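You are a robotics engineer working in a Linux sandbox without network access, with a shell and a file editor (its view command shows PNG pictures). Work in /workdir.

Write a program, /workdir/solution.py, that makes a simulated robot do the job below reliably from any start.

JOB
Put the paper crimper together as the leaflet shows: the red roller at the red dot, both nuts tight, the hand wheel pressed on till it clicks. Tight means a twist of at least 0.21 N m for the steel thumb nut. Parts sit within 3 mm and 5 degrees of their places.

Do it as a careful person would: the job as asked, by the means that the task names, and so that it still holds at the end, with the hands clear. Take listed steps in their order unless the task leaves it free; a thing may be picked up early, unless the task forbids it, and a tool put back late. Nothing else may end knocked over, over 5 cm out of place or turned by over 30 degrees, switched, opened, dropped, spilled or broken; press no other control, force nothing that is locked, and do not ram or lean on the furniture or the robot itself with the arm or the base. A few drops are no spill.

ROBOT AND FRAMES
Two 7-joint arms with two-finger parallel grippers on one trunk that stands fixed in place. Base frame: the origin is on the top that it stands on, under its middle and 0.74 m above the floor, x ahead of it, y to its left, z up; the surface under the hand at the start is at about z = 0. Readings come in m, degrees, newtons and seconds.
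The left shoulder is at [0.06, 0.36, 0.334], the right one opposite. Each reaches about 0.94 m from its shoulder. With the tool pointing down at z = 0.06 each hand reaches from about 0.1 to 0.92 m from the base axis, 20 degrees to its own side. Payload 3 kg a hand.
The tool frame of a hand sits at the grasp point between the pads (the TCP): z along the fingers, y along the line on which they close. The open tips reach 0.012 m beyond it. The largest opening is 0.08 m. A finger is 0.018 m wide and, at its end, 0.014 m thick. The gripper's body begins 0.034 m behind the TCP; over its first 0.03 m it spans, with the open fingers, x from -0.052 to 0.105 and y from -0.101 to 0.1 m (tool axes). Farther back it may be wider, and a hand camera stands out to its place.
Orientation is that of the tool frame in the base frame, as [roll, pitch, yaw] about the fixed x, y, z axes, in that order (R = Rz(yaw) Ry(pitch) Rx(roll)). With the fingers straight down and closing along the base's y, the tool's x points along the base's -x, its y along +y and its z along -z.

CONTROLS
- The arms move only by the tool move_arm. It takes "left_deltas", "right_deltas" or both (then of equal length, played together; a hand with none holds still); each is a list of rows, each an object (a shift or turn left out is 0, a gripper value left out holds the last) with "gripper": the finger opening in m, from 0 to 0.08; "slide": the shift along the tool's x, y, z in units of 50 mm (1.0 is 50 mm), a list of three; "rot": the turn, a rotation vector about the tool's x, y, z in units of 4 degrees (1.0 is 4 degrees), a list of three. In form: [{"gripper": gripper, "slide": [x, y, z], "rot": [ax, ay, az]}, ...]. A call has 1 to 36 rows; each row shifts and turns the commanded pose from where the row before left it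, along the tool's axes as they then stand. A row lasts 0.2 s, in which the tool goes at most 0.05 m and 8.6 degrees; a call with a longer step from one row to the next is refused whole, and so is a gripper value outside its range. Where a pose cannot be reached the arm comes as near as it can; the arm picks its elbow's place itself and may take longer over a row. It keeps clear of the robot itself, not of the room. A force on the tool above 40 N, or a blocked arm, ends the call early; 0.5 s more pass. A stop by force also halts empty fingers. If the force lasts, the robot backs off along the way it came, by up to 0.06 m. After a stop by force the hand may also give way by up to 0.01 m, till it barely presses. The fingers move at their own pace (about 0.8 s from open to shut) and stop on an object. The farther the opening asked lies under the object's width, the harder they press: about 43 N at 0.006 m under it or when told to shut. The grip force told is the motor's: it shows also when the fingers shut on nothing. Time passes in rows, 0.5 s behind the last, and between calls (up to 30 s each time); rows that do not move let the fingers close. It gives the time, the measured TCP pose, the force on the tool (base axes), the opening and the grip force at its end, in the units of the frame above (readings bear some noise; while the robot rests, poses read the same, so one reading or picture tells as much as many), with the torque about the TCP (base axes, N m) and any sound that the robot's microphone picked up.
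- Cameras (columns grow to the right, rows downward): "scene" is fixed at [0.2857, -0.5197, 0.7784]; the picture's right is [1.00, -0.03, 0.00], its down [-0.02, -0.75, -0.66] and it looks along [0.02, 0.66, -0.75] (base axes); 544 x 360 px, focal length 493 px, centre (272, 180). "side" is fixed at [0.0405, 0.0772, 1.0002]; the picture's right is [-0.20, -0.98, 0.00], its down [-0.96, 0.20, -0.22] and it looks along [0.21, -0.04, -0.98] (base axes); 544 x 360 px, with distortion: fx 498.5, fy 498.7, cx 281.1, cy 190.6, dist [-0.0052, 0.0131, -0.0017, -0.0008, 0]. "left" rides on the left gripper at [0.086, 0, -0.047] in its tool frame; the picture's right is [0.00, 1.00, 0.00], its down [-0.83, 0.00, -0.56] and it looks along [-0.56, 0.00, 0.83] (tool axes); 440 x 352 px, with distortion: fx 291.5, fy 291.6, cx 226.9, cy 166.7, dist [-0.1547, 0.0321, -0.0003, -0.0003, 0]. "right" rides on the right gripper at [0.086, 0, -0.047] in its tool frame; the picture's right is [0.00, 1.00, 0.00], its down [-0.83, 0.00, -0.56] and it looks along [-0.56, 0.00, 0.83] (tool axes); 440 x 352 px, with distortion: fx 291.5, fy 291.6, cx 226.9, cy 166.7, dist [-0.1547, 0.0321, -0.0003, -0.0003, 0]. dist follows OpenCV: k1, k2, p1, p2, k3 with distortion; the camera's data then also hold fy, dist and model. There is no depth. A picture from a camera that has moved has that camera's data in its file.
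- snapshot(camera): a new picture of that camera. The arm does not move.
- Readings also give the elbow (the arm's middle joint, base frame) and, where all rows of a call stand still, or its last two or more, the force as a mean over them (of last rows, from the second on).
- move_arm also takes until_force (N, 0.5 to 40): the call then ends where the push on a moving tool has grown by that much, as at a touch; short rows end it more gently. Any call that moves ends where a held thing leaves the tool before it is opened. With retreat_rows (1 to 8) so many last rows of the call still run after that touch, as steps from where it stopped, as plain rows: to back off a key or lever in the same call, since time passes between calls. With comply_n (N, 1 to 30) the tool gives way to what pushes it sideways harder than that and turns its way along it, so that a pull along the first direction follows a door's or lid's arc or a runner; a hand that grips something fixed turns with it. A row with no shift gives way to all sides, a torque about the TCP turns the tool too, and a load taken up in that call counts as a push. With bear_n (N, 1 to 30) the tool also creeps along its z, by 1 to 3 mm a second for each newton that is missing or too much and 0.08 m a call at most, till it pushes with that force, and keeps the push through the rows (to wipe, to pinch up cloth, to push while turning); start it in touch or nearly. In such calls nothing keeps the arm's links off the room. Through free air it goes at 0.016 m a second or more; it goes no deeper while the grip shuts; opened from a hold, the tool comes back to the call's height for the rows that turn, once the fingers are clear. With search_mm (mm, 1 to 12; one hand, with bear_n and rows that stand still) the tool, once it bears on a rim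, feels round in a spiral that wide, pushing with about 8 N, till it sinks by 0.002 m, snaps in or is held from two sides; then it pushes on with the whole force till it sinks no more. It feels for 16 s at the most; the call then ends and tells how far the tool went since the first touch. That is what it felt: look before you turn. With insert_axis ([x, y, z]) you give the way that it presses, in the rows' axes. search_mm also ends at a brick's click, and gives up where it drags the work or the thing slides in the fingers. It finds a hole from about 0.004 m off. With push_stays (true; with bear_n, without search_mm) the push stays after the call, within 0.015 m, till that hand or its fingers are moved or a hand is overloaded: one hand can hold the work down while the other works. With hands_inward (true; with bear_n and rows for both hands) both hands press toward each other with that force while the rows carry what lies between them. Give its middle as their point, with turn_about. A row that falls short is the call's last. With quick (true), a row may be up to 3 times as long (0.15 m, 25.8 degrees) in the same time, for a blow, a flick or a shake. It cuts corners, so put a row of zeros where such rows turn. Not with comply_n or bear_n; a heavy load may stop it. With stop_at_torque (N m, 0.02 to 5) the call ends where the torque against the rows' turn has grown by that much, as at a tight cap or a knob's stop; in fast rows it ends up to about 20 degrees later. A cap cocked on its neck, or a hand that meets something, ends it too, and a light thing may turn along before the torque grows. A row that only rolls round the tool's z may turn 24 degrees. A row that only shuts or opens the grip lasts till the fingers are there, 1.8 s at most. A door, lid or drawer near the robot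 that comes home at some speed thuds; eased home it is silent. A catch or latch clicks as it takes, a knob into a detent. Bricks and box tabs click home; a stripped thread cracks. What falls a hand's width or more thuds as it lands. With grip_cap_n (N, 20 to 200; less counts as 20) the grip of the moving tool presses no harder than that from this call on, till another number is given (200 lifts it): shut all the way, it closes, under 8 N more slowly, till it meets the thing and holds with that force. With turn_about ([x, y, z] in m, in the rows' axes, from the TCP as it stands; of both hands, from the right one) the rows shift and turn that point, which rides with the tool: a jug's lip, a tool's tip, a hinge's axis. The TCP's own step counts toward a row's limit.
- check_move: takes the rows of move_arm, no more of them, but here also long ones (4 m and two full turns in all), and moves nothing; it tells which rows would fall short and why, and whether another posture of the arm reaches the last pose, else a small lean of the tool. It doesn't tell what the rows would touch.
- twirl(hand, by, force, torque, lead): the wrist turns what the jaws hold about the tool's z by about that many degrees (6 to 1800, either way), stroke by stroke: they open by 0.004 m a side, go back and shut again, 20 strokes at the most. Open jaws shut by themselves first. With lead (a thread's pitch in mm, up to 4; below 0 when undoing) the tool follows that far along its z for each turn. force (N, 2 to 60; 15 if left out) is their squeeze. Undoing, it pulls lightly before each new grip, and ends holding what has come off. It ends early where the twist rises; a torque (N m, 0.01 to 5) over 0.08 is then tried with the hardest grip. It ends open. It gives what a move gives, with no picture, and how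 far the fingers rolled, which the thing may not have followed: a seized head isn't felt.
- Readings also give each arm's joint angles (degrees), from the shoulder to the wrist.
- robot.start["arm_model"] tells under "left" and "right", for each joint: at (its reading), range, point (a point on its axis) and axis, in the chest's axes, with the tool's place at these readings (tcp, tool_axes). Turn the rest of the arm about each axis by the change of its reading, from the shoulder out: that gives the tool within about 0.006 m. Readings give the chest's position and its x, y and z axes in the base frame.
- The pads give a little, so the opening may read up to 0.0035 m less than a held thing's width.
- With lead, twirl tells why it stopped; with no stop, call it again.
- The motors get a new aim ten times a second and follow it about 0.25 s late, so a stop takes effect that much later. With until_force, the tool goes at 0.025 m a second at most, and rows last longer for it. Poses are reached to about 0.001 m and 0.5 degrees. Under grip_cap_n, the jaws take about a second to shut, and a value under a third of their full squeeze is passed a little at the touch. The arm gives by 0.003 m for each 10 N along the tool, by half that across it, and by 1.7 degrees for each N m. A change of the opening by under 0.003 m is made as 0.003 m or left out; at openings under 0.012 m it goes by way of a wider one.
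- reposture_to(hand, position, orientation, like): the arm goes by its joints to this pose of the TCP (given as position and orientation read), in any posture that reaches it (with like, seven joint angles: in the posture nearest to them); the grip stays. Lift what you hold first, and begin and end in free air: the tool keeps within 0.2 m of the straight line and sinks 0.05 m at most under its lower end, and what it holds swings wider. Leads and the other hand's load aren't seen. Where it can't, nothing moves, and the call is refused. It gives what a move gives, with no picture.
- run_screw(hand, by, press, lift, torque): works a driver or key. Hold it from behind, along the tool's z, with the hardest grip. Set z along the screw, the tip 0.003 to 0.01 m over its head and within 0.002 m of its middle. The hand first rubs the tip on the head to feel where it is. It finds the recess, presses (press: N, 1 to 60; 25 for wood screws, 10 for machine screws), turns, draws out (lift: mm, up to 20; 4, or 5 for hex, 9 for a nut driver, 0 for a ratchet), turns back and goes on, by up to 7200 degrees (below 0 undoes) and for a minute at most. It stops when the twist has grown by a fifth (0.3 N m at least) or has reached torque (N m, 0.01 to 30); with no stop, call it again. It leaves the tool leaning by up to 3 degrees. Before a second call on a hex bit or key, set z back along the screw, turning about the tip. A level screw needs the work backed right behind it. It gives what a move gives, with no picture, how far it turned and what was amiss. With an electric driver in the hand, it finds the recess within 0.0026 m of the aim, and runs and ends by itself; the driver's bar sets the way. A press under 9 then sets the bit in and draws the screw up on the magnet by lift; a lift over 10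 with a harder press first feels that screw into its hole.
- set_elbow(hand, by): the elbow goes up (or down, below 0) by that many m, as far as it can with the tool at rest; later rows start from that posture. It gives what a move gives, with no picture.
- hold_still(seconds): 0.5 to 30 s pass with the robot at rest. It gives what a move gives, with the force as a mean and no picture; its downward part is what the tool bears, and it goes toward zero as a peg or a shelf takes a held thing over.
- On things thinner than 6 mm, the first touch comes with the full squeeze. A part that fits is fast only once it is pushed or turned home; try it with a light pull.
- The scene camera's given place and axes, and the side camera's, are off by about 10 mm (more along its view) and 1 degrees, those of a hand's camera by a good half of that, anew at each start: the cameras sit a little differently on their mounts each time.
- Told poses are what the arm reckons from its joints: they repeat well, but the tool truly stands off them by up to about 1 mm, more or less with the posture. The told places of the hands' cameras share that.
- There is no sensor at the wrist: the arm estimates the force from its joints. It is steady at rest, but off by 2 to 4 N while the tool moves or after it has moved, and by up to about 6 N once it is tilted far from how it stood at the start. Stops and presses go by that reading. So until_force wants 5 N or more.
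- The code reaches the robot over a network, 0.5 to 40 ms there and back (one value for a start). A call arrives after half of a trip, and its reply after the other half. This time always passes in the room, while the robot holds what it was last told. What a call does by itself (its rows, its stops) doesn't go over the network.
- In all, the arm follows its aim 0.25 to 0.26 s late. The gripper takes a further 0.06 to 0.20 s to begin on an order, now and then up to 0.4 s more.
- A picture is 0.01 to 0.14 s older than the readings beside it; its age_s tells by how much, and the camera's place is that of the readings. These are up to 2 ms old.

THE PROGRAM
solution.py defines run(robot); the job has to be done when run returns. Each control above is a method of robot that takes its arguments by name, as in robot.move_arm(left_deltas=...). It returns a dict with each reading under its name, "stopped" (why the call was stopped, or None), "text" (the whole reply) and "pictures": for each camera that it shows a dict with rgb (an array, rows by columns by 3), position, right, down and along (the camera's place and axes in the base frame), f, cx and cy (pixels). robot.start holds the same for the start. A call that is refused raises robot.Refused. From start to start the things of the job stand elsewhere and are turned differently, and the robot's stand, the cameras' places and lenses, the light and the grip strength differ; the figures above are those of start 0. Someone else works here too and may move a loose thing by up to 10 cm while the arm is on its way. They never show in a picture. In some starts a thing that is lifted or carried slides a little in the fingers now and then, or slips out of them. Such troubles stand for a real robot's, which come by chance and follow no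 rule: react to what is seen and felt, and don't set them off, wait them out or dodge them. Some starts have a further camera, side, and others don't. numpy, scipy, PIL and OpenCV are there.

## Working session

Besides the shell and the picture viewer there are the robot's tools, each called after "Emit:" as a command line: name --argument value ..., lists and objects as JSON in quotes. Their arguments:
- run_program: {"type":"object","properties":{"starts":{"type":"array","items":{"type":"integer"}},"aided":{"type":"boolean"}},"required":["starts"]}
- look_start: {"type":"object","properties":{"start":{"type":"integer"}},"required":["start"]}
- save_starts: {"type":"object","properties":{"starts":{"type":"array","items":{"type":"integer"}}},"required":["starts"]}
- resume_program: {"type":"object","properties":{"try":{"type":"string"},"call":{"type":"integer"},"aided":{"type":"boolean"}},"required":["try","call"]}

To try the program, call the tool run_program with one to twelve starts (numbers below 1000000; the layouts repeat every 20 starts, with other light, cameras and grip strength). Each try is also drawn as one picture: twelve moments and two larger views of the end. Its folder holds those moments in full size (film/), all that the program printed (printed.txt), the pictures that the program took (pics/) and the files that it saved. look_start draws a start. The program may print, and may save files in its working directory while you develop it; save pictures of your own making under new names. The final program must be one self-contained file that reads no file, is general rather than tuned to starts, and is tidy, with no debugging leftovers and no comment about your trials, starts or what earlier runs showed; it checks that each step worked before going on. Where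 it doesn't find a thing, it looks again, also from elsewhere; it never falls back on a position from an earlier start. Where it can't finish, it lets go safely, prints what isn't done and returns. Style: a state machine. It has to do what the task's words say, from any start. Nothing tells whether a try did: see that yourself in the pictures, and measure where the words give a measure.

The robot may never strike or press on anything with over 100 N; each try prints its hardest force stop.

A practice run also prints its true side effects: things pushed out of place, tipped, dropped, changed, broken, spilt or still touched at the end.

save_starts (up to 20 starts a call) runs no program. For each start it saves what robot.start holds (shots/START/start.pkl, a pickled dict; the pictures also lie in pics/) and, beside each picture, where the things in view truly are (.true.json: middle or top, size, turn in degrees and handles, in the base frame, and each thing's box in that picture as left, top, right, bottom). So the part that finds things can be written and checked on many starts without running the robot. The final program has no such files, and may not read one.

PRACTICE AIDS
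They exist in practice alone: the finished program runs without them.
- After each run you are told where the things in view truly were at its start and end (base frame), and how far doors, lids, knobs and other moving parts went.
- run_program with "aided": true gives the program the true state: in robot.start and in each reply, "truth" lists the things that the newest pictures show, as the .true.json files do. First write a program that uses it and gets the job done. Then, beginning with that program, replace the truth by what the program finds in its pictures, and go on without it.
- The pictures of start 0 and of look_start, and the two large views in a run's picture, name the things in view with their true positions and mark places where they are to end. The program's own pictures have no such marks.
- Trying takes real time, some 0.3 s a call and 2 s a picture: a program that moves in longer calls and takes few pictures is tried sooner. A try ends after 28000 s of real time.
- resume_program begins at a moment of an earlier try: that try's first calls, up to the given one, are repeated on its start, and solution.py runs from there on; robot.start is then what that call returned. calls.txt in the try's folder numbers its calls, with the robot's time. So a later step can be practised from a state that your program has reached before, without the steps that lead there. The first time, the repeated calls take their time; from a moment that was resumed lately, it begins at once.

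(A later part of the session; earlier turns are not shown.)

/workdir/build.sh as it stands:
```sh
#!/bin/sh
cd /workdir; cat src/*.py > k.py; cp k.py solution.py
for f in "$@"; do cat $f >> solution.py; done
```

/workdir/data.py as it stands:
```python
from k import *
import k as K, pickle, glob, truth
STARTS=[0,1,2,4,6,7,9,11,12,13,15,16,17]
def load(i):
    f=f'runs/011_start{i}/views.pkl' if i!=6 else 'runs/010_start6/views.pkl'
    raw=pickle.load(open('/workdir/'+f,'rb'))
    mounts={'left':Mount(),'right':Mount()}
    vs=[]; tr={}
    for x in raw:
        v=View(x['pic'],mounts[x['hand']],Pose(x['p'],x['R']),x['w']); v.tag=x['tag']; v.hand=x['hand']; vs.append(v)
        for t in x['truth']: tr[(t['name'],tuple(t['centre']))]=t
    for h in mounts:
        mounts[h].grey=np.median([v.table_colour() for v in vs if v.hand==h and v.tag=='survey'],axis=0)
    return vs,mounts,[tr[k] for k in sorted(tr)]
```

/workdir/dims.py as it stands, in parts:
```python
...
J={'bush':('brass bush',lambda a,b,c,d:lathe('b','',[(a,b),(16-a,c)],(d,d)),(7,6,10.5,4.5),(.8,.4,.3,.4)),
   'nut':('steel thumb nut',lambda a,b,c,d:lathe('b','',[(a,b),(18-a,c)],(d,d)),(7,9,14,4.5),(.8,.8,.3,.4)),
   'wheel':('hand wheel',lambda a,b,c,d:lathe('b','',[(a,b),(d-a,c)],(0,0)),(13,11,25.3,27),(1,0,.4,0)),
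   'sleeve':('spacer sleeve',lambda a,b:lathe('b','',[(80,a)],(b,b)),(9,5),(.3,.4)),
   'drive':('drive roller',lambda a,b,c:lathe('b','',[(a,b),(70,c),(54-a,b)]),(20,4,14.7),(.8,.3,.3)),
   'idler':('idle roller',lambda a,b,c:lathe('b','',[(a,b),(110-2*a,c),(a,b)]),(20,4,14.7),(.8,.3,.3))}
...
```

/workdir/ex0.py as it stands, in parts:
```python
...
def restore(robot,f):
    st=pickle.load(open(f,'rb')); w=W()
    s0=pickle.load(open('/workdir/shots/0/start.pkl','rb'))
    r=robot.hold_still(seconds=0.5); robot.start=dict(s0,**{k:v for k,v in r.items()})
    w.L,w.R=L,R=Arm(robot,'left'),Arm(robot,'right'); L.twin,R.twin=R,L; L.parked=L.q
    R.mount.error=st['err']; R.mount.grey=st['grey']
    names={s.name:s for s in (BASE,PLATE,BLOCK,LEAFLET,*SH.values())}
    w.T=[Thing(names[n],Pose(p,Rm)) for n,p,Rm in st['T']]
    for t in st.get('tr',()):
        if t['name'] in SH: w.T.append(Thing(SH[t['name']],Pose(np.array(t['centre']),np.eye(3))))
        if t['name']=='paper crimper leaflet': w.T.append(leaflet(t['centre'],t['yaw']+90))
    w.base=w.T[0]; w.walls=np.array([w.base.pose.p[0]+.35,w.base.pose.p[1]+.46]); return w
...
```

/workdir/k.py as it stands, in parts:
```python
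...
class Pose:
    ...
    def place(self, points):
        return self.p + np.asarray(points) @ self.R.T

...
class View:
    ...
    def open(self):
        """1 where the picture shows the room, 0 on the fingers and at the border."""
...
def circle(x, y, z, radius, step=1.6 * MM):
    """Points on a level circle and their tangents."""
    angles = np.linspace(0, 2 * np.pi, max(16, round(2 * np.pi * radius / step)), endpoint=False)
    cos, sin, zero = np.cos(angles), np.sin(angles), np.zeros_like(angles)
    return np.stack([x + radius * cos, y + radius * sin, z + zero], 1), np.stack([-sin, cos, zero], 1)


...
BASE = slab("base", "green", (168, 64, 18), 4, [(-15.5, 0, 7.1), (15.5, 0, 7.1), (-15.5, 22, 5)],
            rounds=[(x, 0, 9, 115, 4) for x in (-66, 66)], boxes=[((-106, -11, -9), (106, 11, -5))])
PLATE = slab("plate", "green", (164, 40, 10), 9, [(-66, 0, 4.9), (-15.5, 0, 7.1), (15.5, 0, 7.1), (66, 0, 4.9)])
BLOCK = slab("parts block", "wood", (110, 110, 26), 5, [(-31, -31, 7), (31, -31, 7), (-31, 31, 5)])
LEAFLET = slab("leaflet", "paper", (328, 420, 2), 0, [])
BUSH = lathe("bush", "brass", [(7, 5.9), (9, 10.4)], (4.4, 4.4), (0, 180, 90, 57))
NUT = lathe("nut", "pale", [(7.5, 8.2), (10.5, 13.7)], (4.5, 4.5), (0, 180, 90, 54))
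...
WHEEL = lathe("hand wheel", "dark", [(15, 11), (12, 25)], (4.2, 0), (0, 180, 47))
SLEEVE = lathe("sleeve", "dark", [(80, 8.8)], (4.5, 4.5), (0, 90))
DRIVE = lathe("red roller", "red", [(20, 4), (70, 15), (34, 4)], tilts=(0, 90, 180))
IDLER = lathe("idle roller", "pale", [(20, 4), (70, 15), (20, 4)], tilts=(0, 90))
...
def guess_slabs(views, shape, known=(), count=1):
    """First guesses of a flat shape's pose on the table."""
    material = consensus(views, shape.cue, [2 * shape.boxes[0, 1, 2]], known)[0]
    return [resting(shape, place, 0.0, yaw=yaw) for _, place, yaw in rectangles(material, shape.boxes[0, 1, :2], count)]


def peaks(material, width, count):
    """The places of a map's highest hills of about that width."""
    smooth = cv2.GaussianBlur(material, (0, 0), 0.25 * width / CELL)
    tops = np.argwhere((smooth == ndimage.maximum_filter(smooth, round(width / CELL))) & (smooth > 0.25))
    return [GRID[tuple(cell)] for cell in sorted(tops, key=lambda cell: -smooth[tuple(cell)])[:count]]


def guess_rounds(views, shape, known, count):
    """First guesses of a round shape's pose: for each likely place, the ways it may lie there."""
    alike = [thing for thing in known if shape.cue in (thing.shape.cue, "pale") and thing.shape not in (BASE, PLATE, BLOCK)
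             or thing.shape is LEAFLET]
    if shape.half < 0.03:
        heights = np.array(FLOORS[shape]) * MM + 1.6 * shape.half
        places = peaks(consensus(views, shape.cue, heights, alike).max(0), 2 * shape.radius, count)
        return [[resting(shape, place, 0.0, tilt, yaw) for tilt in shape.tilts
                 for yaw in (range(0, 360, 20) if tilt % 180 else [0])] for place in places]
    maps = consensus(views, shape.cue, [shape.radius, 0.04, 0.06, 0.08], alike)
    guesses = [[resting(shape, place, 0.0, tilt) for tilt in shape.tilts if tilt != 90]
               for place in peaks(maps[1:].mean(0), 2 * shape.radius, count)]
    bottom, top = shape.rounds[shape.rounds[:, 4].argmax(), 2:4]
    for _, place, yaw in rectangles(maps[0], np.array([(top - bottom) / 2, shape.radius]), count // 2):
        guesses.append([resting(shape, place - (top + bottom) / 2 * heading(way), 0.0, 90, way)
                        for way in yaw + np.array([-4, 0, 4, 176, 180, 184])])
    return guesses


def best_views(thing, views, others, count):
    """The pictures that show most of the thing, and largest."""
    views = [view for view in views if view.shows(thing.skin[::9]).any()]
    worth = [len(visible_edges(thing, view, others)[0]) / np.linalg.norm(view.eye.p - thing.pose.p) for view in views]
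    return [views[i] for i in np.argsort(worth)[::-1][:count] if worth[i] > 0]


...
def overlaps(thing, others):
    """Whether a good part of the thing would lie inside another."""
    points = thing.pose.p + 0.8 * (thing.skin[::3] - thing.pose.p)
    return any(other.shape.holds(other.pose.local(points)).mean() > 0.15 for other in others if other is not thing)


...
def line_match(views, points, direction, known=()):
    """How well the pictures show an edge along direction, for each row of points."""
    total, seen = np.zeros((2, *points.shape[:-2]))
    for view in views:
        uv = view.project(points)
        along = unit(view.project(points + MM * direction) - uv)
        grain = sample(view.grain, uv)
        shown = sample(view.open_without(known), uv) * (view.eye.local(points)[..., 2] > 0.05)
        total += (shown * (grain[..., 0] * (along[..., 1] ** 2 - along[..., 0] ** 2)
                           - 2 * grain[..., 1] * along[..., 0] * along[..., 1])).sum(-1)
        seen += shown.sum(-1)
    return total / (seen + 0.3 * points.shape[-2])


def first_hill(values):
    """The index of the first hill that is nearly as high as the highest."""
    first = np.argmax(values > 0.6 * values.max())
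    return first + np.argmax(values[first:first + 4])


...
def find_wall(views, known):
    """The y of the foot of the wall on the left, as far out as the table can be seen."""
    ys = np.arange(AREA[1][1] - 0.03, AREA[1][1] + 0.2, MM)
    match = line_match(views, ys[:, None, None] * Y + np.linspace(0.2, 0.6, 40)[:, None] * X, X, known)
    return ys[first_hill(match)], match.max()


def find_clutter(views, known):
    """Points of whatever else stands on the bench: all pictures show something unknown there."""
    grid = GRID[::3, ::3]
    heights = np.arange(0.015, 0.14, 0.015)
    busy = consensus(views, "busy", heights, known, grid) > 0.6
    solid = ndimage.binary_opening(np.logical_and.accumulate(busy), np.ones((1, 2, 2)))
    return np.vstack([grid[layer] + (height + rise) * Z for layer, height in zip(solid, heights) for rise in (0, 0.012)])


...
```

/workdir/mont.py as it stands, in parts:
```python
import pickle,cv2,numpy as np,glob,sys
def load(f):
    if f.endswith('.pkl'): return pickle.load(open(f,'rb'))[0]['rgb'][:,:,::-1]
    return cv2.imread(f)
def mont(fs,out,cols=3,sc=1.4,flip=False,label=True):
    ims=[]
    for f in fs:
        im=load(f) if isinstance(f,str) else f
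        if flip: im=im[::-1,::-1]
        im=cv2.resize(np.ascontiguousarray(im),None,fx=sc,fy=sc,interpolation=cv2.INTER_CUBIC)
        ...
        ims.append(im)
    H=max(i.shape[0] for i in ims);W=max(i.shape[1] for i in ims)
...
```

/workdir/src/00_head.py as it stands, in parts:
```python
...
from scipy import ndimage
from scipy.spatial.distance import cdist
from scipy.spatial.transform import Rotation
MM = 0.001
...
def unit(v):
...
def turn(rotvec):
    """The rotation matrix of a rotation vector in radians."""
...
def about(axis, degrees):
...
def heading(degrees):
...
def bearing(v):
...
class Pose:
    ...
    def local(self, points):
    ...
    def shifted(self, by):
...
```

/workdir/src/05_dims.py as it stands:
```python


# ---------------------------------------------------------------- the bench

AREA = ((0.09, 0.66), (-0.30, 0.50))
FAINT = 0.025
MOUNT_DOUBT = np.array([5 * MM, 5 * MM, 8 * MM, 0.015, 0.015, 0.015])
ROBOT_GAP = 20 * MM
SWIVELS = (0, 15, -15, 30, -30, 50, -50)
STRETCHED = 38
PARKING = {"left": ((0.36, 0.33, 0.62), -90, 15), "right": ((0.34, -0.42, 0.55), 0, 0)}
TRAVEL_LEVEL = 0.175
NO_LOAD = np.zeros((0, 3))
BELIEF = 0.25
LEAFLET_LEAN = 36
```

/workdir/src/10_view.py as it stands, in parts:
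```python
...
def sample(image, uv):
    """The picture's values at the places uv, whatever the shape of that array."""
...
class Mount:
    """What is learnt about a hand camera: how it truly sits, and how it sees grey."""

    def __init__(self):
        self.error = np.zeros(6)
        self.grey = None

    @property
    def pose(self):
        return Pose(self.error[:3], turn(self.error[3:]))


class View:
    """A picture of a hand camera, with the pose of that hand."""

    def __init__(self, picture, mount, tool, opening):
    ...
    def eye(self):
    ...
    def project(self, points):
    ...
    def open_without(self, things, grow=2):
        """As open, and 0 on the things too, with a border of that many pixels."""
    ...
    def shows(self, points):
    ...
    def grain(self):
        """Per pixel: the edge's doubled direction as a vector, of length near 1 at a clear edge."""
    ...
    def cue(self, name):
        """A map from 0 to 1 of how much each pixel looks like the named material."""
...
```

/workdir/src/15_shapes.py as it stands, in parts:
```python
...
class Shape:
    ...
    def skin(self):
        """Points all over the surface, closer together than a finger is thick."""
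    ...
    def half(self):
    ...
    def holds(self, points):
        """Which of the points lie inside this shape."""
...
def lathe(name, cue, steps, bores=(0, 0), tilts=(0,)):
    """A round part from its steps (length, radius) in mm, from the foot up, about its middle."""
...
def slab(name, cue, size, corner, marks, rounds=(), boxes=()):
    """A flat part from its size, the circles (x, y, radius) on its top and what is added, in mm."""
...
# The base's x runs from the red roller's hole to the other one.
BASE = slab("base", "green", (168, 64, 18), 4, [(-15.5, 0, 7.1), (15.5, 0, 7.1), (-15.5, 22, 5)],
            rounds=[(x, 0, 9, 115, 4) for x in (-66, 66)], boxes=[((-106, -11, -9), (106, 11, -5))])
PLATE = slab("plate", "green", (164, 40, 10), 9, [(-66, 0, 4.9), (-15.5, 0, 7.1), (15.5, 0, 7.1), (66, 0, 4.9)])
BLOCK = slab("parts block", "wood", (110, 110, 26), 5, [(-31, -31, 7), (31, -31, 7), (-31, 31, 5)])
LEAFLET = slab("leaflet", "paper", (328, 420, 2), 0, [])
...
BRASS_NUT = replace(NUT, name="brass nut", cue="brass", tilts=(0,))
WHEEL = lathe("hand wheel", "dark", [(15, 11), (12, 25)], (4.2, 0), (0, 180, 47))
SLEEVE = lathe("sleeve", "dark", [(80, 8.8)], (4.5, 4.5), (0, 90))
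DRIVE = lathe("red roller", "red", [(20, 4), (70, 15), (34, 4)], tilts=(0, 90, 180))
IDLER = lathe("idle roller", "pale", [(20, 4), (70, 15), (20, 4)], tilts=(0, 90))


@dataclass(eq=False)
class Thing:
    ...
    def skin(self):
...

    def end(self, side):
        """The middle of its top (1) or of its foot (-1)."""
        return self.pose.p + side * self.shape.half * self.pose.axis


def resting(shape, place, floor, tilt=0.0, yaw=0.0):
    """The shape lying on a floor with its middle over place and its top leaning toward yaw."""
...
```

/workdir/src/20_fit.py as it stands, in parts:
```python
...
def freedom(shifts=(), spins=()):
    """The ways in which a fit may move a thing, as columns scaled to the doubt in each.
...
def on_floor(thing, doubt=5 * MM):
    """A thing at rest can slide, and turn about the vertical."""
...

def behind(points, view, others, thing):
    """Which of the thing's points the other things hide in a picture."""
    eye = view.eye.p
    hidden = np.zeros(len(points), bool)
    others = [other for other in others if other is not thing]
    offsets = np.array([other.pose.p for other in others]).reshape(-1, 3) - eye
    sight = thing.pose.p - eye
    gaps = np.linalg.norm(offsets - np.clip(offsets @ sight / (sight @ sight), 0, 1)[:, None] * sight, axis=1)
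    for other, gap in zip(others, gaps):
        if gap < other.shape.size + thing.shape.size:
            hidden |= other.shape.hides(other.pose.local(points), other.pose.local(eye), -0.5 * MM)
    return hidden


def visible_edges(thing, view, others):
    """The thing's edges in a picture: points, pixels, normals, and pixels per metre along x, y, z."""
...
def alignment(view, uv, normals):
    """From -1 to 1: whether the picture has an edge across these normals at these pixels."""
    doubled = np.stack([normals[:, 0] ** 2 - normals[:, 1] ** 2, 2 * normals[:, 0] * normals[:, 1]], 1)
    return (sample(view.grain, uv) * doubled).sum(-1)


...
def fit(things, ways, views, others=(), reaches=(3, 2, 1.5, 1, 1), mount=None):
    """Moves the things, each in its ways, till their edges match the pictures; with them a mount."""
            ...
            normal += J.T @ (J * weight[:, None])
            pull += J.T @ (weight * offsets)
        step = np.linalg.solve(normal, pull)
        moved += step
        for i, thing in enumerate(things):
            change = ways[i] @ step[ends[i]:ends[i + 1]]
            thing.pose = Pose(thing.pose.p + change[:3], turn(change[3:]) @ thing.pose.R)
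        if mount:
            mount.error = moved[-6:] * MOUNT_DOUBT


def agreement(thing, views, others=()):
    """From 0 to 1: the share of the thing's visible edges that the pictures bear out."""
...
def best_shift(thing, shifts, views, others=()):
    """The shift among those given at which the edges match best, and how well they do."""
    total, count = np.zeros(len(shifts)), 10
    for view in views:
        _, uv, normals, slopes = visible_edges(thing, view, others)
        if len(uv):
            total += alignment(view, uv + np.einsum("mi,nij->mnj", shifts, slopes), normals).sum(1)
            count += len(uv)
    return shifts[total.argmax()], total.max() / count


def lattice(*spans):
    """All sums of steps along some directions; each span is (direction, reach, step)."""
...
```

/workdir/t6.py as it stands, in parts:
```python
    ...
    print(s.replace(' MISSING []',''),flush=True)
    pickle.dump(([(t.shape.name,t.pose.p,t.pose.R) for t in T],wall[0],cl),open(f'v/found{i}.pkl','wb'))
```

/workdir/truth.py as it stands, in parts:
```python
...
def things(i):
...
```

View /workdir/start0/pics/000_scene.png

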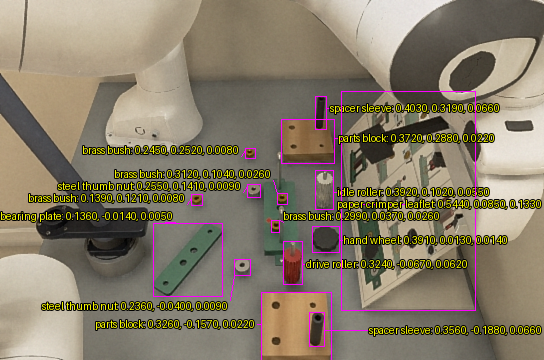

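```bash
cd /workdir && export OMP_NUM_THREADS=1 OPENBLAS_NUM_THREADS=1 && python3 -m cProfile -o v/prof t6.py 2 && python3 -c "
import pstats; pstats.Stats('v/prof').sort_stats('cumtime').print_stats(28)" | cut -c1-150 | tail -34
cat > t7.py <<'E'
from data import *
from mont import mont
import sys
names={s.name:s for s in (BASE,PLATE,BLOCK,LEAFLET,BUSH,NUT,WHEEL,SLEEVE,DRIVE,IDLER)}
ims=[]
for i in map(int,sys.argv[1:]):
    T,wall,cl=pickle.load(open(f'v/found{i}.pkl','rb'))
    im=np.full((330,430,3),255,np.uint8)
    f=lambda p:(int((0.53-p[1])*500),int((0.72-p[0])*500))
    for p in cl[np.argsort(cl[:,2])]: cv2.circle(im,f(p),2,(0,int(255-p[2]*1600),255),-1)
    for n,p,R in T:
        for q in Pose(p,R).place(names[n].skin)[::3]: cv2.circle(im,f(q),0,(0,0,0),-1)
    cv2.putText(im,str(i),(5,20),0,0.6,(255,0,0),2); ims.append(im)
mont(ims,'v/m.png',3,1)
E
python3 t7.py 0 1 2 4 6 7 9 11 12 13 15 16
```

```text
2 t85 wall 533 0.49 clutter 1118 | leaf 0.65 red  0.66 slee 0.77 slee 0.77 hand 0.55 idle 0.57 bush 0.74 bush 0.73 bush 0.66 nut 0.65 nut 0.62 MISSING [('brass bush', [0.41, 0.109, 0.026])]
   Ordered by: cumulative time
   List reduced from 2349 to 28 due to restriction <28>

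   ncalls  tottime  percall  cumtime  percall filename:lineno(function)
    402/1    0.015    0.000   86.557   86.557 {built-in method builtins.exec}
        1    0.002    0.002   86.557   86.557 t6.py:1(<module>)
        6    0.002    0.000   81.701   13.617 /workdir/k.py:676(find_rounds)
       43    0.022    0.001   60.462    1.406 /workdir/k.py:656(settle)
      567    1.467    0.003   44.065    0.078 /workdir/k.py:540(best_shift)
    12768   23.009    0.002   23.009    0.002 {built-in method numpy._core._multiarray_umath.c_einsum}
        6    0.003    0.001   21.217    3.536 /workdir/k.py:612(guess_rounds)
     6989    1.415    0.000   20.461    0.003 /workdir/k.py:457(visible_edges)
       11    0.156    0.014   15.908    1.446 /workdir/k.py:579(rectangles)
      405   15.530    0.038   15.530    0.038 {filter2D}
      134    0.433    0.003   11.383    0.085 /workdir/k.py:497(fit)
     6475    1.761    0.000   10.582    0.002 /workdir/k.py:469(alignment)
    10805    3.618    0.000    8.501    0.001 /workdir/k.py:178(project)
    89191    6.918    0.000    6.918    0.000 {method 'reduce' of 'numpy.ufunc' objects}
        7    0.635    0.091    5.695    0.814 /workdir/k.py:566(consensus)
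     6989    0.751    0.000    5.618    0.001 /workdir/k.py:330(outline)
    11068    0.086    0.000    5.434    0.000 {method 'sum' of 'numpy.ndarray' objects}
    19534    0.296    0.000    5.383    0.000 /workdir/k.py:135(sample)
    17764    3.480    0.000    5.088    0.000 /workdir/k.py:349(hides)
     7707    0.699    0.000    4.972    0.001 /workdir/k.py:443(behind)
    19534    4.131    0.000    4.131    0.000 {remap}
    28464    1.159    0.000    4.094    0.000 /workdir/k.py:266(segment)
     6989    0.547    0.000    3.904    0.001 /workdir/k.py:188(slopes)
    27070    0.163    0.000    3.409    0.000 /workdir/k.py:174(eye)
    27070    0.229    0.000    2.562    0.000 /workdir/k.py:155(pose)
     3472    1.109    0.000    2.562    0.001 /workdir/k.py:475(nearest_edges)
```

View /workdir/v/m.png

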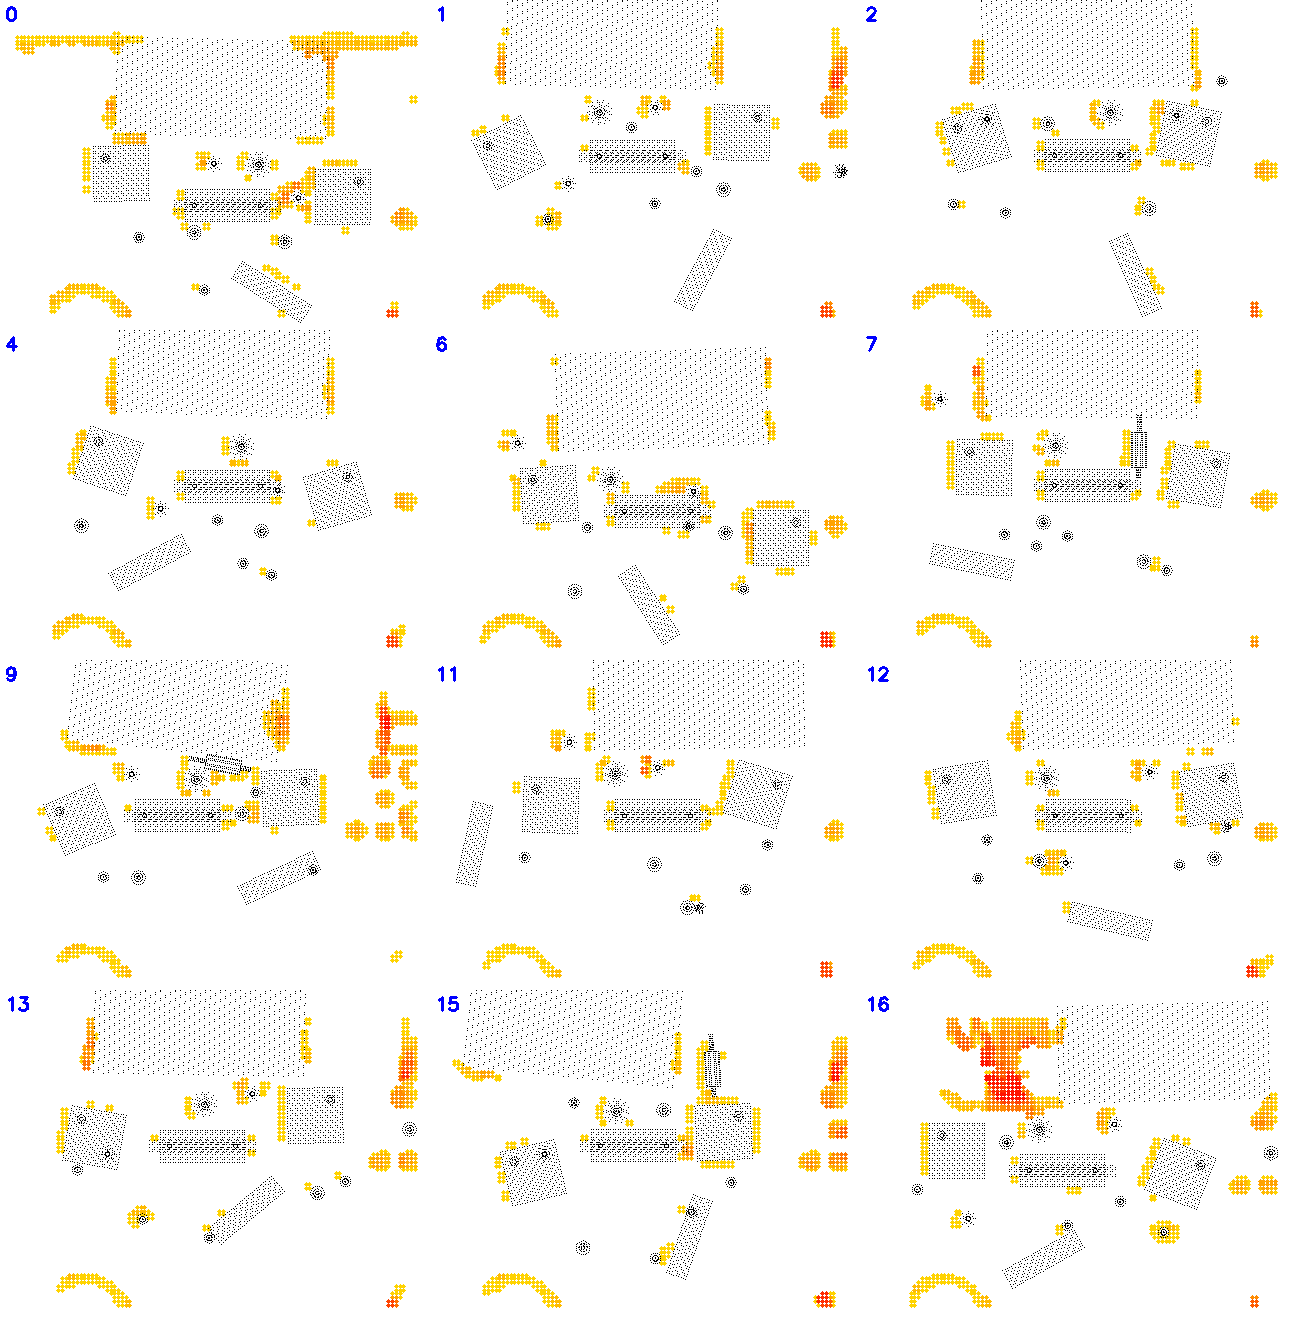

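```bash
cd /workdir && python3 - <<'E'
from data import *
from mont import mont
print([ [t['yaw'] for t in truth.things(i) if 'leaflet' in t['name']] for i in range(20)])
ims=[]
for i in (9,16):
    vs,m,tr=load(i); sv=[v for v in vs if v.tag=='survey']
    for k in (0,1,2,4,7,9): ims.append(np.clip(sv[k].rgb[::-1,::-1,::-1],0,255).astype(np.uint8))
mont(ims,'v/m.png',4,0.9)
for i in STARTS:
    vs,m,tr=load(i); print(i,len(tr),[t['centre'] for t in tr if t['name']=='brass bush'] if sum(t['name']=='brass bush' for t in tr)!=4 else '',end='; ')
E
```

```text
[[-91.0], [-91.0], [-90.0], [-89.0], [-91.0], [-89.0], [-88.0], [-89.0], [-92.0], [-90.0], [-90.0], [-90.0], [-89.0], [-91.0], [-90.0], [-93.0], [-89.0], [-91.0], [-88.0], [-88.0]]
0 19 ; 1 20 ; 2 19 ; 4 19 ; 6 19 ; 7 20 ; 9 21 ; 11 19 ; 12 19 ; 13 20 ; 15 19 ; 16 20 ; 17 19 ; 
```

View /workdir/v/m.png

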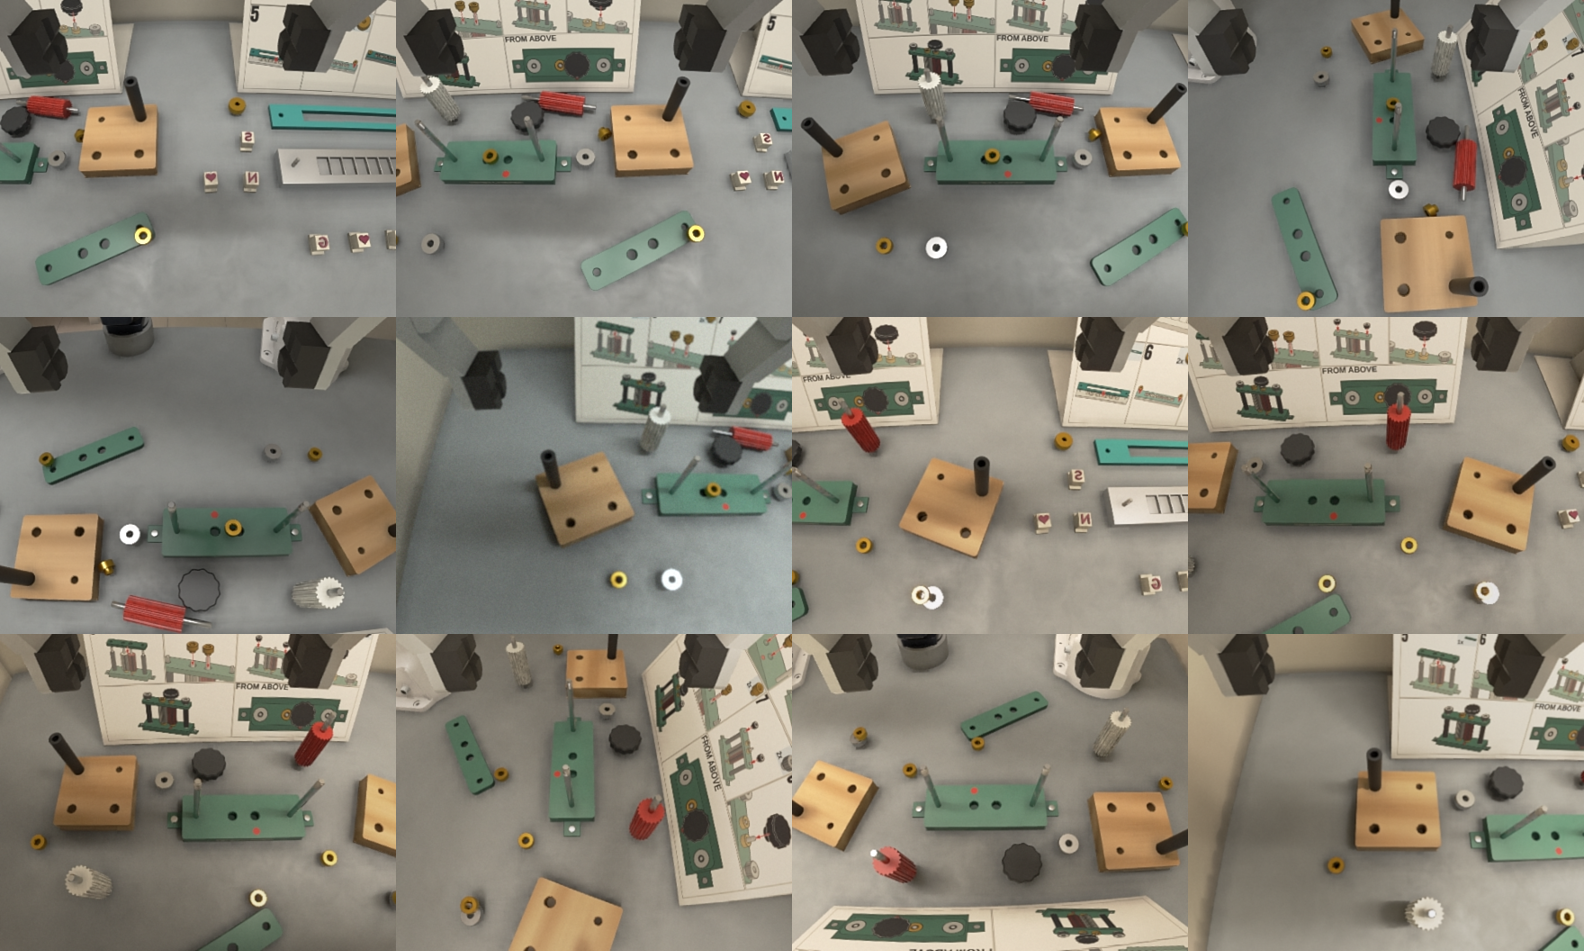

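```bash
cd /workdir && python3 - <<'E'
import re
s=open('src/20_fit.py').read()
s=s.replace('''            total += alignment(view, uv + np.einsum("mi,nij->mnj", shifts, slopes), normals).sum(1)''','''            total += alignment(view, uv + np.tensordot(shifts, slopes, (1, 1)), normals).sum(1)''')
s=s.replace('''    doubled = np.stack([normals[:, 0] ** 2 - normals[:, 1] ** 2, 2 * normals[:, 0] * normals[:, 1]], 1)
    return (sample(view.grain, uv) * doubled).sum(-1)''','''    grain, across, down = sample(view.grain, uv), normals[..., 0], normals[..., 1]
    return grain[..., 0] * (across ** 2 - down ** 2) + 2 * grain[..., 1] * across * down''')
s=s.replace('''def behind(''','''def any_way(thing):
    """A thing that leans on another can also rise and tip."""
    return np.hstack([on_floor(thing), freedom([Z * 2 * MM], [X * 6, Y * 6])])


def behind(''')
open('src/20_fit.py','w').write(s)

s=open('src/10_view.py').read()
s=s.replace('''        self.error = np.zeros(6)
        self.grey = None

    @property
    def pose(self):
        return Pose(self.error[:3], turn(self.error[3:]))
''','''        self.grey = None
        self.correct(np.zeros(6))

    def correct(self, error):
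        self.error = error
        self.pose = Pose(error[:3], turn(error[3:]))
''')
open('src/10_view.py','w').write(s)
s=open('src/20_fit.py').read()
s=s.replace("mount.error = moved[-6:] * MOUNT_DOUBT","mount.correct(moved[-6:] * MOUNT_DOUBT)")
open('src/20_fit.py','w').write(s)

s=open('src/15_shapes.py').read()
s=s.replace('''BASE = slab("base", "green", (168, 64, 18), 4, [(-15.5, 0, 7.1), (15.5, 0, 7.1), (-15.5, 22, 5)],''','''BASE = slab("base", "green", (168, 64, 18), 4, [(-15.5, 0, 7.1), (15.5, 0, 7.1)],''')
s=s.replace('''[(-31, -31, 7), (31, -31, 7), (-31, 31, 5)])''','''[(x, y, 6.5) for x in (-31, 31) for y in (-31, 31)])''')
s=s.replace("(4.2, 0), (0, 180, 47))","(4.2, 0), (0, 180, 90, 47))")
s=s.replace('''IDLER = lathe("idle roller", "pale", [(20, 4), (70, 15), (20, 4)], tilts=(0, 90))
''','''IDLER = lathe("idle roller", "pale", [(20, 4), (70, 15), (20, 4)], tilts=(0, 90))
PEG = lathe("peg", "pale", [(18, 4)])
KIT = {PLATE: 1, DRIVE: 1, SLEEVE: 2, WHEEL: 1, IDLER: 1, BUSH: 4, NUT: 2}
''')
s=s.replace('''    def end(self, side):
        """The middle of its top (1) or of its foot (-1)."""
        return self.pose.p + side * self.shape.half * self.pose.axis
''','''    @property
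    def foot(self):
        return self.skin[:, 2].min()

    @property
    def top(self):
        return self.skin[:, 2].max()
''')
open('src/15_shapes.py','w').write(s)
s=open('src/05_dims.py').read()
s=s.replace("BELIEF = 0.25\n","BELIEF = 0.38\nSURE = 0.55\n")
open('src/05_dims.py','w').write(s)
E
cat > src/25_find.py <<'E'


# ---------------------------------------------------------------- finding things

CELL = 2.5 * MM
GRID = np.stack(np.meshgrid(np.arange(*AREA[0], CELL), np.arange(*AREA[1], CELL), [0.0], indexing="ij"), -1)[:, :, 0]


def consensus(views, cue, layers, known=()):
    """For some layers of points: how much the pictures agree that this material is there."""
    total, seen = np.zeros((2, *layers.shape[:-1]), np.float32)
    for view in views:
        shown = view.open_without(known) * np.float32(1)
        votes = sample(np.dstack([shown * view.cue(cue), shown]), view.project(layers))
        total += votes[..., 0]
        seen += votes[..., 1]
    return total / (seen + 0.5)


def levels(heights, grid=GRID):
    return np.array([grid + height * Z for height in heights], np.float32)


def rectangles(material, half, count):
    """The best rectangular patches of a map that have these half sides, as (place, yaw)."""
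    material = material.copy()
    reach = math.ceil((np.linalg.norm(half) + 12 * MM) / CELL)
    offsets = np.stack(np.mgrid[-reach:reach + 1, -reach:reach + 1], -1) * CELL
    matches = []
    for yaw in range(0, 180, 4):
        beyond = (np.abs(offsets @ about(Z, yaw)[:2, :2]) - half).max(-1)
        inside, around = beyond < 0, (beyond > 3 * MM) & (beyond < 12 * MM)
        matches.append(cv2.filter2D(material, -1, inside / inside.sum() - 0.7 * around / around.sum(),
                                    borderType=cv2.BORDER_CONSTANT))
    match, yaws = np.max(matches, 0), 4 * np.argmax(matches, 0)
    for _ in range(count):
        cell = np.unravel_index(match.argmax(), match.shape)
        if match[cell] < 0.15:
            return
        yield GRID[cell], yaws[cell]
        match[(np.abs((GRID - GRID[cell]) @ about(Z, yaws[cell]))[..., :2] < half + half.min()).all(-1)] = 0


def guess_slabs(views, shape, known=(), count=1):
    """First guesses of a flat shape's pose on the table."""
    material = consensus(views, shape.cue, levels([2 * shape.boxes[0, 1, 2]]), known)[0]
    return [resting(shape, place, 0.0, yaw=yaw) for place, yaw in rectangles(material, shape.boxes[0, 1, :2], count)]


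def peaks(material, width, count):
    """The places of a map's highest hills of about that width."""
    smooth = cv2.GaussianBlur(material, (0, 0), 0.25 * width / CELL)
    tops = np.argwhere((smooth == ndimage.maximum_filter(smooth, round(width / CELL))) & (smooth > 0.2))
    return [GRID[tuple(cell)] for cell in sorted(tops, key=lambda cell: -smooth[tuple(cell)])[:count]]


def floors_under(place, known, margin=0.0):
    """The heights at which something may lie at a place: the table, and the tops of flat things there."""
    floors = {0.0}
    for thing in known:
        if thing.shape in (BASE, PLATE, BLOCK):
            offset = np.abs(thing.pose.local(place * (1, 1, 0) + thing.pose.p[2] * Z))
            floors |= {round(thing.pose.p[2] + high[2], 3) for _, high in thing.shape.boxes
                       if (offset[:2] < high[:2] + margin).all()}
    return sorted(floors)


def ways_to_lie(shape, place, known):
    """Two lists of guesses for a small round part at a place: the likely ones, and the rest."""
    floors = floors_under(place, known, shape.radius)
    stacked = [2 * other.half for other in (BUSH, NUT, WHEEL)]
    return ([resting(shape, place, floor) for floor in floors + stacked],
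            [resting(shape, place, floor, tilt, yaw) for floor in floors for tilt in shape.tilts[1:]
             for yaw in (range(0, 360, 15) if tilt % 180 else [0])])


def ways_to_stand(shape, place, known):
    """As ways_to_lie for a long round part; a roller may stand with its shaft in a hole."""
    floors = floors_under(place, known, 8 * MM)
    floors += [floor - 20 * MM for floor in floors if floor > 20 * MM and shape is not SLEEVE]
    return ([resting(shape, place, floor, tilt) for floor in floors for tilt in shape.tilts if tilt != 90],)


def guess_rounds(views, shape, known, count):
    """First guesses of a round shape's pose: for each likely place, the ways it may lie there."""
    alike = [thing for thing in known if thing.shape is LEAFLET
             or thing.shape.is_round and shape.cue in (thing.shape.cue, "pale")]
    if shape.half < 0.03:
        yield from (ways_to_lie(shape, thing.pose.p, known) for thing in known
                    if thing.shape.is_round and not thing.fixed and abs(thing.foot - 2 * shape.half) < 2.5 * MM
                    and floors_under(thing.pose.p, known, thing.shape.radius) == [0.0])
        floors = [0.0, 0.01, 0.018, 0.026] + [thing.top for thing in known if thing.shape is PLATE and thing.fixed]
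        material = consensus(views, shape.cue, levels(np.array(floors) + 1.6 * shape.half), alike).max(0)
        yield from (ways_to_lie(shape, place, known) for place in peaks(material, 2 * shape.radius, count))
        return
    maps = consensus(views, shape.cue, levels([shape.radius, 0.04, 0.06, 0.08]), alike)
    yield from (ways_to_stand(shape, place, known) for place in peaks(maps[1:].mean(0), 2 * shape.radius, count))
    bottom, top = shape.rounds[shape.rounds[:, 4].argmax(), 2:4]
    for place, yaw in rectangles(maps[0], np.array([(top - bottom) / 2, shape.radius]), count):
        yield ([resting(shape, place - (top + bottom) / 2 * heading(way), floor, 90, way)
                for floor in floors_under(place, known) for way in yaw + np.array([-4, 0, 4, 176, 180, 184])],)


def best_views(thing, views, others, count):
    """The pictures that show most of the thing, and largest."""
    views = [view for view in views if view.shows(thing.skin[::9]).any()]
    worth = [len(visible_edges(thing, view, others)[0]) / np.linalg.norm(view.eye.p - thing.pose.p) for view in views]
    return [views[i] for i in np.argsort(worth)[::-1][:count] if worth[i] > 0]


def colouring(thing, views, others):
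    """From 0 to 1: how much of a round thing's thickest part has the colour of its material."""
    x, y, bottom, top, radius = thing.shape.rounds[thing.shape.rounds[:, 4].argmax()]
    heights = np.linspace(bottom, top, 7)[1:-1]
    points = thing.pose.place(np.vstack([circle(x, y, z, 0.75 * radius, 1.0)[0] for z in heights]))
    votes = [[0.0]]
    for view in views:
        keep = view.shows(points) & ~behind(points, view, others, thing)
        votes.append(sample(view.cue(thing.shape.cue), view.project(points))[keep])
    return np.concatenate(votes).mean()


def likeness(thing, views, others):
    """From 0 to 1: how well the pictures bear the thing out, in edges and in colour."""
    colour = min(1.0, 2.5 * colouring(thing, views, others)) if thing.shape.is_round else 1.0
    return colour * agreement(thing, views, others)


def overlaps(thing, others):
    """Whether a good part of the thing would lie inside another."""
    points = thing.pose.p + 0.8 * (thing.skin[::3] - thing.pose.p)
    return any(other.shape.holds(other.pose.local(points)).mean() > 0.15
               for other in others if other is not thing and other.shape is not PEG)


def settle(rounds, views, known):
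    """Fits the guesses for one place, a list at a time till one is sure, and gives the best or None."""
    shifts = lattice((X, 9 * MM, 1.5 * MM), (Y, 9 * MM, 1.5 * MM))
    views = best_views(max(rounds[0], key=lambda guess: guess.foot), views, known, 7)
    results = []
    for guesses in rounds if views else ():
        tried = []
        for guess in guesses:
            shift, match = best_shift(guess, shifts, views, known)
            tried.append((match, Thing(guess.shape, guess.pose.shifted(shift))))
        tried = [thing for _, thing in sorted(tried, key=lambda pair: -pair[0])]
        for thing in {*tried[:2], *{round(thing.tilt): thing for thing in tried[::-1]}.values()}:
            fit([thing], [on_floor(thing)], views, known, (2, 1.5, 1, 1))
            thing.score = 0.0 if overlaps(thing, known) else likeness(thing, views, known)
            results.append(thing)
        best = max(results, key=lambda thing: thing.score, default=None)
        if best and best.score > SURE + 0.05:
            return best
    if not results or best.score < BELIEF / 2:
        return None
    leaning = replace(best)
    fit([leaning], [any_way(leaning)], views, known, (3, 2, 2, 1.5, 1, 1))
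    leaning.score = likeness(leaning, views, known)
    return leaning if leaning.score > best.score + 0.08 and not overlaps(leaning, known) else best


def find_parts(views, shape, known, count):
    """Up to count parts of that shape besides those known, best first."""
    if shape.is_round:
        places = guess_rounds(views, shape, known, count + 5)
    else:
        places = (([replace(guess, pose=guess.pose.shifted(floor * Z)) for floor in floors_under(guess.pose.p, known)],)
                  for guess in guess_slabs(views, shape, known, count + 2))
    found = []
    for rounds in places:
        thing = settle(rounds, views, known)
        if thing and thing.score > BELIEF and not mistaken(thing, views, known):
            found = [other for other in found if other.score > thing.score or not overlaps(other, [thing])]
            found += [] if overlaps(thing, found) else [thing]
        if sum(other.score > SURE for other in found) >= count:
            break
    return sorted(found, key=lambda thing: -thing.score)[:count]


def mistaken(thing, views, known):
    """Whether a supposed bush looks more like a brass nut, which is no part of this kit."""
    if thing.shape is not BUSH or thing.score > SURE:
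        return False
    rival = settle([[resting(BRASS_NUT, thing.pose.p, 0.0)]], views, known)
    return rival is not None and rival.score > thing.score


def find_dot(views, base, known):
    """The side of the base's x (1 or -1) on which the red dot is; None if no dot shows."""
    places = list(itertools.product((1, -1), (1, -1)))
    spots = np.array([circle(15.5 * MM * side, 22 * MM * edge, 9 * MM, 2 * MM)[0] for side, edge in places])
    redness = consensus(views, "red", base.pose.place(spots), [thing for thing in known if thing is not base]).mean(1)
    return places[redness.argmax()][0] if redness.max() > 0.3 + np.sort(redness)[-2] else None


def line_match(views, points, direction, known=()):
    """How well the pictures show an edge along direction, for each row of points."""
    total, seen = np.zeros((2, *points.shape[:-2]))
    for view in views:
        uv = view.project(points)
        normals = unit(view.project(points + MM * direction) - uv)[..., ::-1] * [1, -1]
        shown = sample(view.open_without(known), uv) * (view.eye.local(points)[..., 2] > 0.05)
        total += (shown * alignment(view, uv, normals)).sum(-1)
        seen += shown.sum(-1)
    return total / (seen + 0.3 * points.shape[-2])


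def first_hill(values):
    """The index of the first hill that is nearly as high as the highest."""
    first = np.argmax(values > 0.6 * values.max())
    return first + np.argmax(values[first:first + 4])


def find_leaflet(views, base, known):
    """The easel behind the base, by its foot line, its two side edges and its green pictures."""
    starts = base.pose.p * (1, 1, 0) + np.arange(0.09, 0.24, MM)[:, None] * X
    yaws = np.arange(-6.0, 6.1, 0.5)
    along = np.array([heading(90 + yaw) for yaw in yaws])[:, None, None]
    match = line_match(views, starts[:, None] + np.linspace(-0.14, 0.14, 30)[:, None] * along, along, known)
    row = match.max(1).argmax()
    R = about(Z, yaws[row]) @ about(Y, LEAFLET_LEAN - 90)
    length, width = 2 * LEAFLET.boxes[0, 1, :2]
    feet = starts[first_hill(match[row])] + np.arange(-width, width, MM)[:, None] * R[:, 1]
    face = feet[:, None] + np.linspace(0.0, 0.15, 25)[:, None] * R[:, 0]
    sides = ndimage.maximum_filter1d(line_match(views, face, R[:, 0], known), 5)
    green = np.cumsum(consensus(views, "green", face, known).sum(1))
    apart = round(width / MM)
    between = green[apart:] - green[:-apart]
    middle = feet[(sides[apart:] + sides[:-apart] + between / (between.max() + 1e-6)).argmax() + apart // 2]
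    return Thing(LEAFLET, Pose(middle + length / 2 * R[:, 0], R), fixed=True)


def find_wall(views, known):
    """The y of the foot of the wall on the left, as far out as the table can be seen."""
    ys = np.arange(AREA[1][1] - 0.03, AREA[1][1] + 0.2, MM)
    match = line_match(views, ys[:, None, None] * Y + np.linspace(0.2, 0.6, 40)[:, None] * X, X, known)
    return ys[first_hill(match)]


def find_clutter(views, known):
    """Points of whatever else stands on the bench: all pictures show something unknown there."""
    layers = levels(np.arange(0.015, 0.14, 0.015), GRID[::3, ::3])
    busy = consensus(views, "busy", layers, known) > 0.6
    points = layers[ndimage.binary_opening(np.logical_and.accumulate(busy), np.ones((1, 2, 2)))]
    apart = cKDTree(np.vstack([thing.skin[:, :2] for thing in known])).query(points[:, :2])[0]
    return np.vstack([points[apart > 0.03] + rise * Z for rise in (0.0, 0.012)])
E
sed -i 's/^from scipy.spatial.distance import cdist/from scipy.spatial import cKDTree\nfrom scipy.spatial.distance import cdist/' src/00_head.py
sed -i 's/view.open_without(known) \* np.float32(1)/view.open_without(known)/' src/25_find.py
cat > t6.py <<'E'
from data import *
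import time,sys
np.set_printoptions(precision=0,suppress=True,linewidth=200)
cal=pickle.load(open('cal.pkl','rb')); N={'base':BASE,'plate':PLATE,'parts block':BLOCK}
SH={'brass bush':BUSH,'steel thumb nut':NUT,'hand wheel':WHEEL,'spacer sleeve':SLEEVE,'drive roller':DRIVE,'idle roller':IDLER,'paper crimper leaflet':LEAFLET,'bearing plate':PLATE}
for i in map(int,sys.argv[1:]):
    vs,m,tr=load(i); sv=[v for v in vs if v.tag=='survey']; t0=time.time()
    for h in m: m[h].correct(cal[i,h][0])
    T=[Thing(N[n],Pose(p,R)) for n,p,R in cal[i,'right'][1] if n!='plate']
    T.append(find_leaflet(sv,T[0],T)); wall=find_wall(sv,T)
    for shape,n in KIT.items():
        T+=find_parts(sv,shape,T,n)
    cl=find_clutter(sv,T)
    lf=[x for x in tr if x['name']=='paper crimper leaflet'][0]
    s=f"{i} t{time.time()-t0:.0f} wall {wall*1e3:.0f} dot {find_dot(sv,T[0],T)} {bearing(T[0].pose.R[:,0]):.0f} cl {len(cl)} lyaw {bearing(T[3].pose.R[:,0])-90-lf['yaw']:.1f}|"
    used=[]
    for t in T[3:]:
        c=[x for x in tr if SH.get(x['name']) is t.shape]; x=min(c,key=lambda x:np.linalg.norm(x['centre']-t.pose.p)); e=(t.pose.p-x['centre'])*1e3; used.append(x)
        bad=np.abs(e).max()>(5 if t.shape is LEAFLET else 2.2) or abs(t.tilt-x['tilt'])>2 and t.shape is not LEAFLET
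        s+=f" {t.shape.name[:2]}{t.score*100:.0f}"+(f" !!{t.pose.p*1e3} e{e} t{t.tilt:.0f}/{x['tilt']}" if bad else '')
    s+=' MISSING '+str([(x['name'],x['centre']) for x in tr if x['name'] in SH and x not in used])
    print(s.replace(' MISSING []',''),flush=True)
    pickle.dump(([(t.shape.name,t.pose.p,t.pose.R) for t in T],wall,cl),open(f'v/found{i}.pkl','wb'))
E
./build.sh; export OMP_NUM_THREADS=1 OPENBLAS_NUM_THREADS=1; (python3 t6.py 0 1 2 4 6 7 9 > o1 2>&1 & python3 t6.py 11 12 13 15 16 17 > o2 2>&1; wait); cat o1 o2
```

```text
0 t25 wall 532 dot -1 90 cl 962 lyaw 0.0| le0 pl79 re64 sl86 sl81 ha57 id50 bu76 bu75 bu73 bu73 nu74 nu63
1 t47 wall 583 dot -1 90 cl 1312 lyaw -0.5| le0 pl61 re62 sl75 sl74 ha55 id50 bu73 bu73 bu71 bu60 nu68 nu46
2 t29 wall 533 dot -1 90 cl 442 lyaw 0.0| le0 pl63 re67 sl78 sl77 ha54 id56 bu75 bu75 bu74 bu66 nu64 nu63
4 t46 wall 534 dot -1 90 cl 452 lyaw 0.0| le0 pl68 re64 sl87 sl82 ha54 id49 bu76 bu75 bu75 bu70 nu66 nu60
6 t26 wall 533 dot -1 90 cl 524 lyaw -0.5| le0 pl74 re66 sl87 sl83 ha56 id46 bu74 bu74 bu72 bu66 nu69 nu61
7 t27 wall 533 dot -1 90 cl 324 lyaw -0.5| le0 pl67 re51 sl82 sl80 ha58 id48 bu71 bu69 bu68 bu66 nu64 nu60
9 t43 wall 632 dot -1 90 cl 1662 lyaw 0.0| le0 pl70 re45 sl84 sl74 ha50 id54 bu75 bu73 bu71 nu67 nu64 MISSING [('brass bush', [0.457, 0.019, 0.01])]
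11 t41 wall 533 dot -1 90 cl 388 lyaw -0.5| le0 pl64 re56 sl81 sl77 ha55 id53 bu72 bu71 bu64 bu46 nu68 nu57
12 t25 wall 531 dot -1 90 cl 476 lyaw 0.0| le0 pl76 re68 sl86 sl81 ha57 id52 bu73 bu73 bu73 bu49 nu67 nu65
13 t38 wall 582 dot -1 90 cl 1244 lyaw 0.0| le0 pl76 re63 sl84 sl83 ha55 id50 bu73 bu68 bu64 bu61 nu68 nu53
15 t38 wall 581 dot -1 90 cl 1506 lyaw 0.0| le0 pl66 re57 sl79 sl76 ha58 id54 bu76 bu70 bu69 bu49 nu64 nu55
16 t35 wall 583 dot -1 90 cl 1414 lyaw -0.5| le0 pl73 re71 sl88 sl80 ha55 id52 bu77 bu75 bu70 bu57 nu66 nu54
17 t32 wall 532 dot -1 90 cl 474 lyaw 0.0| le0 pl74 re67 sl87 sl84 ha55 id51 bu77 bu73 bu64 bu46 nu71 nu66
```

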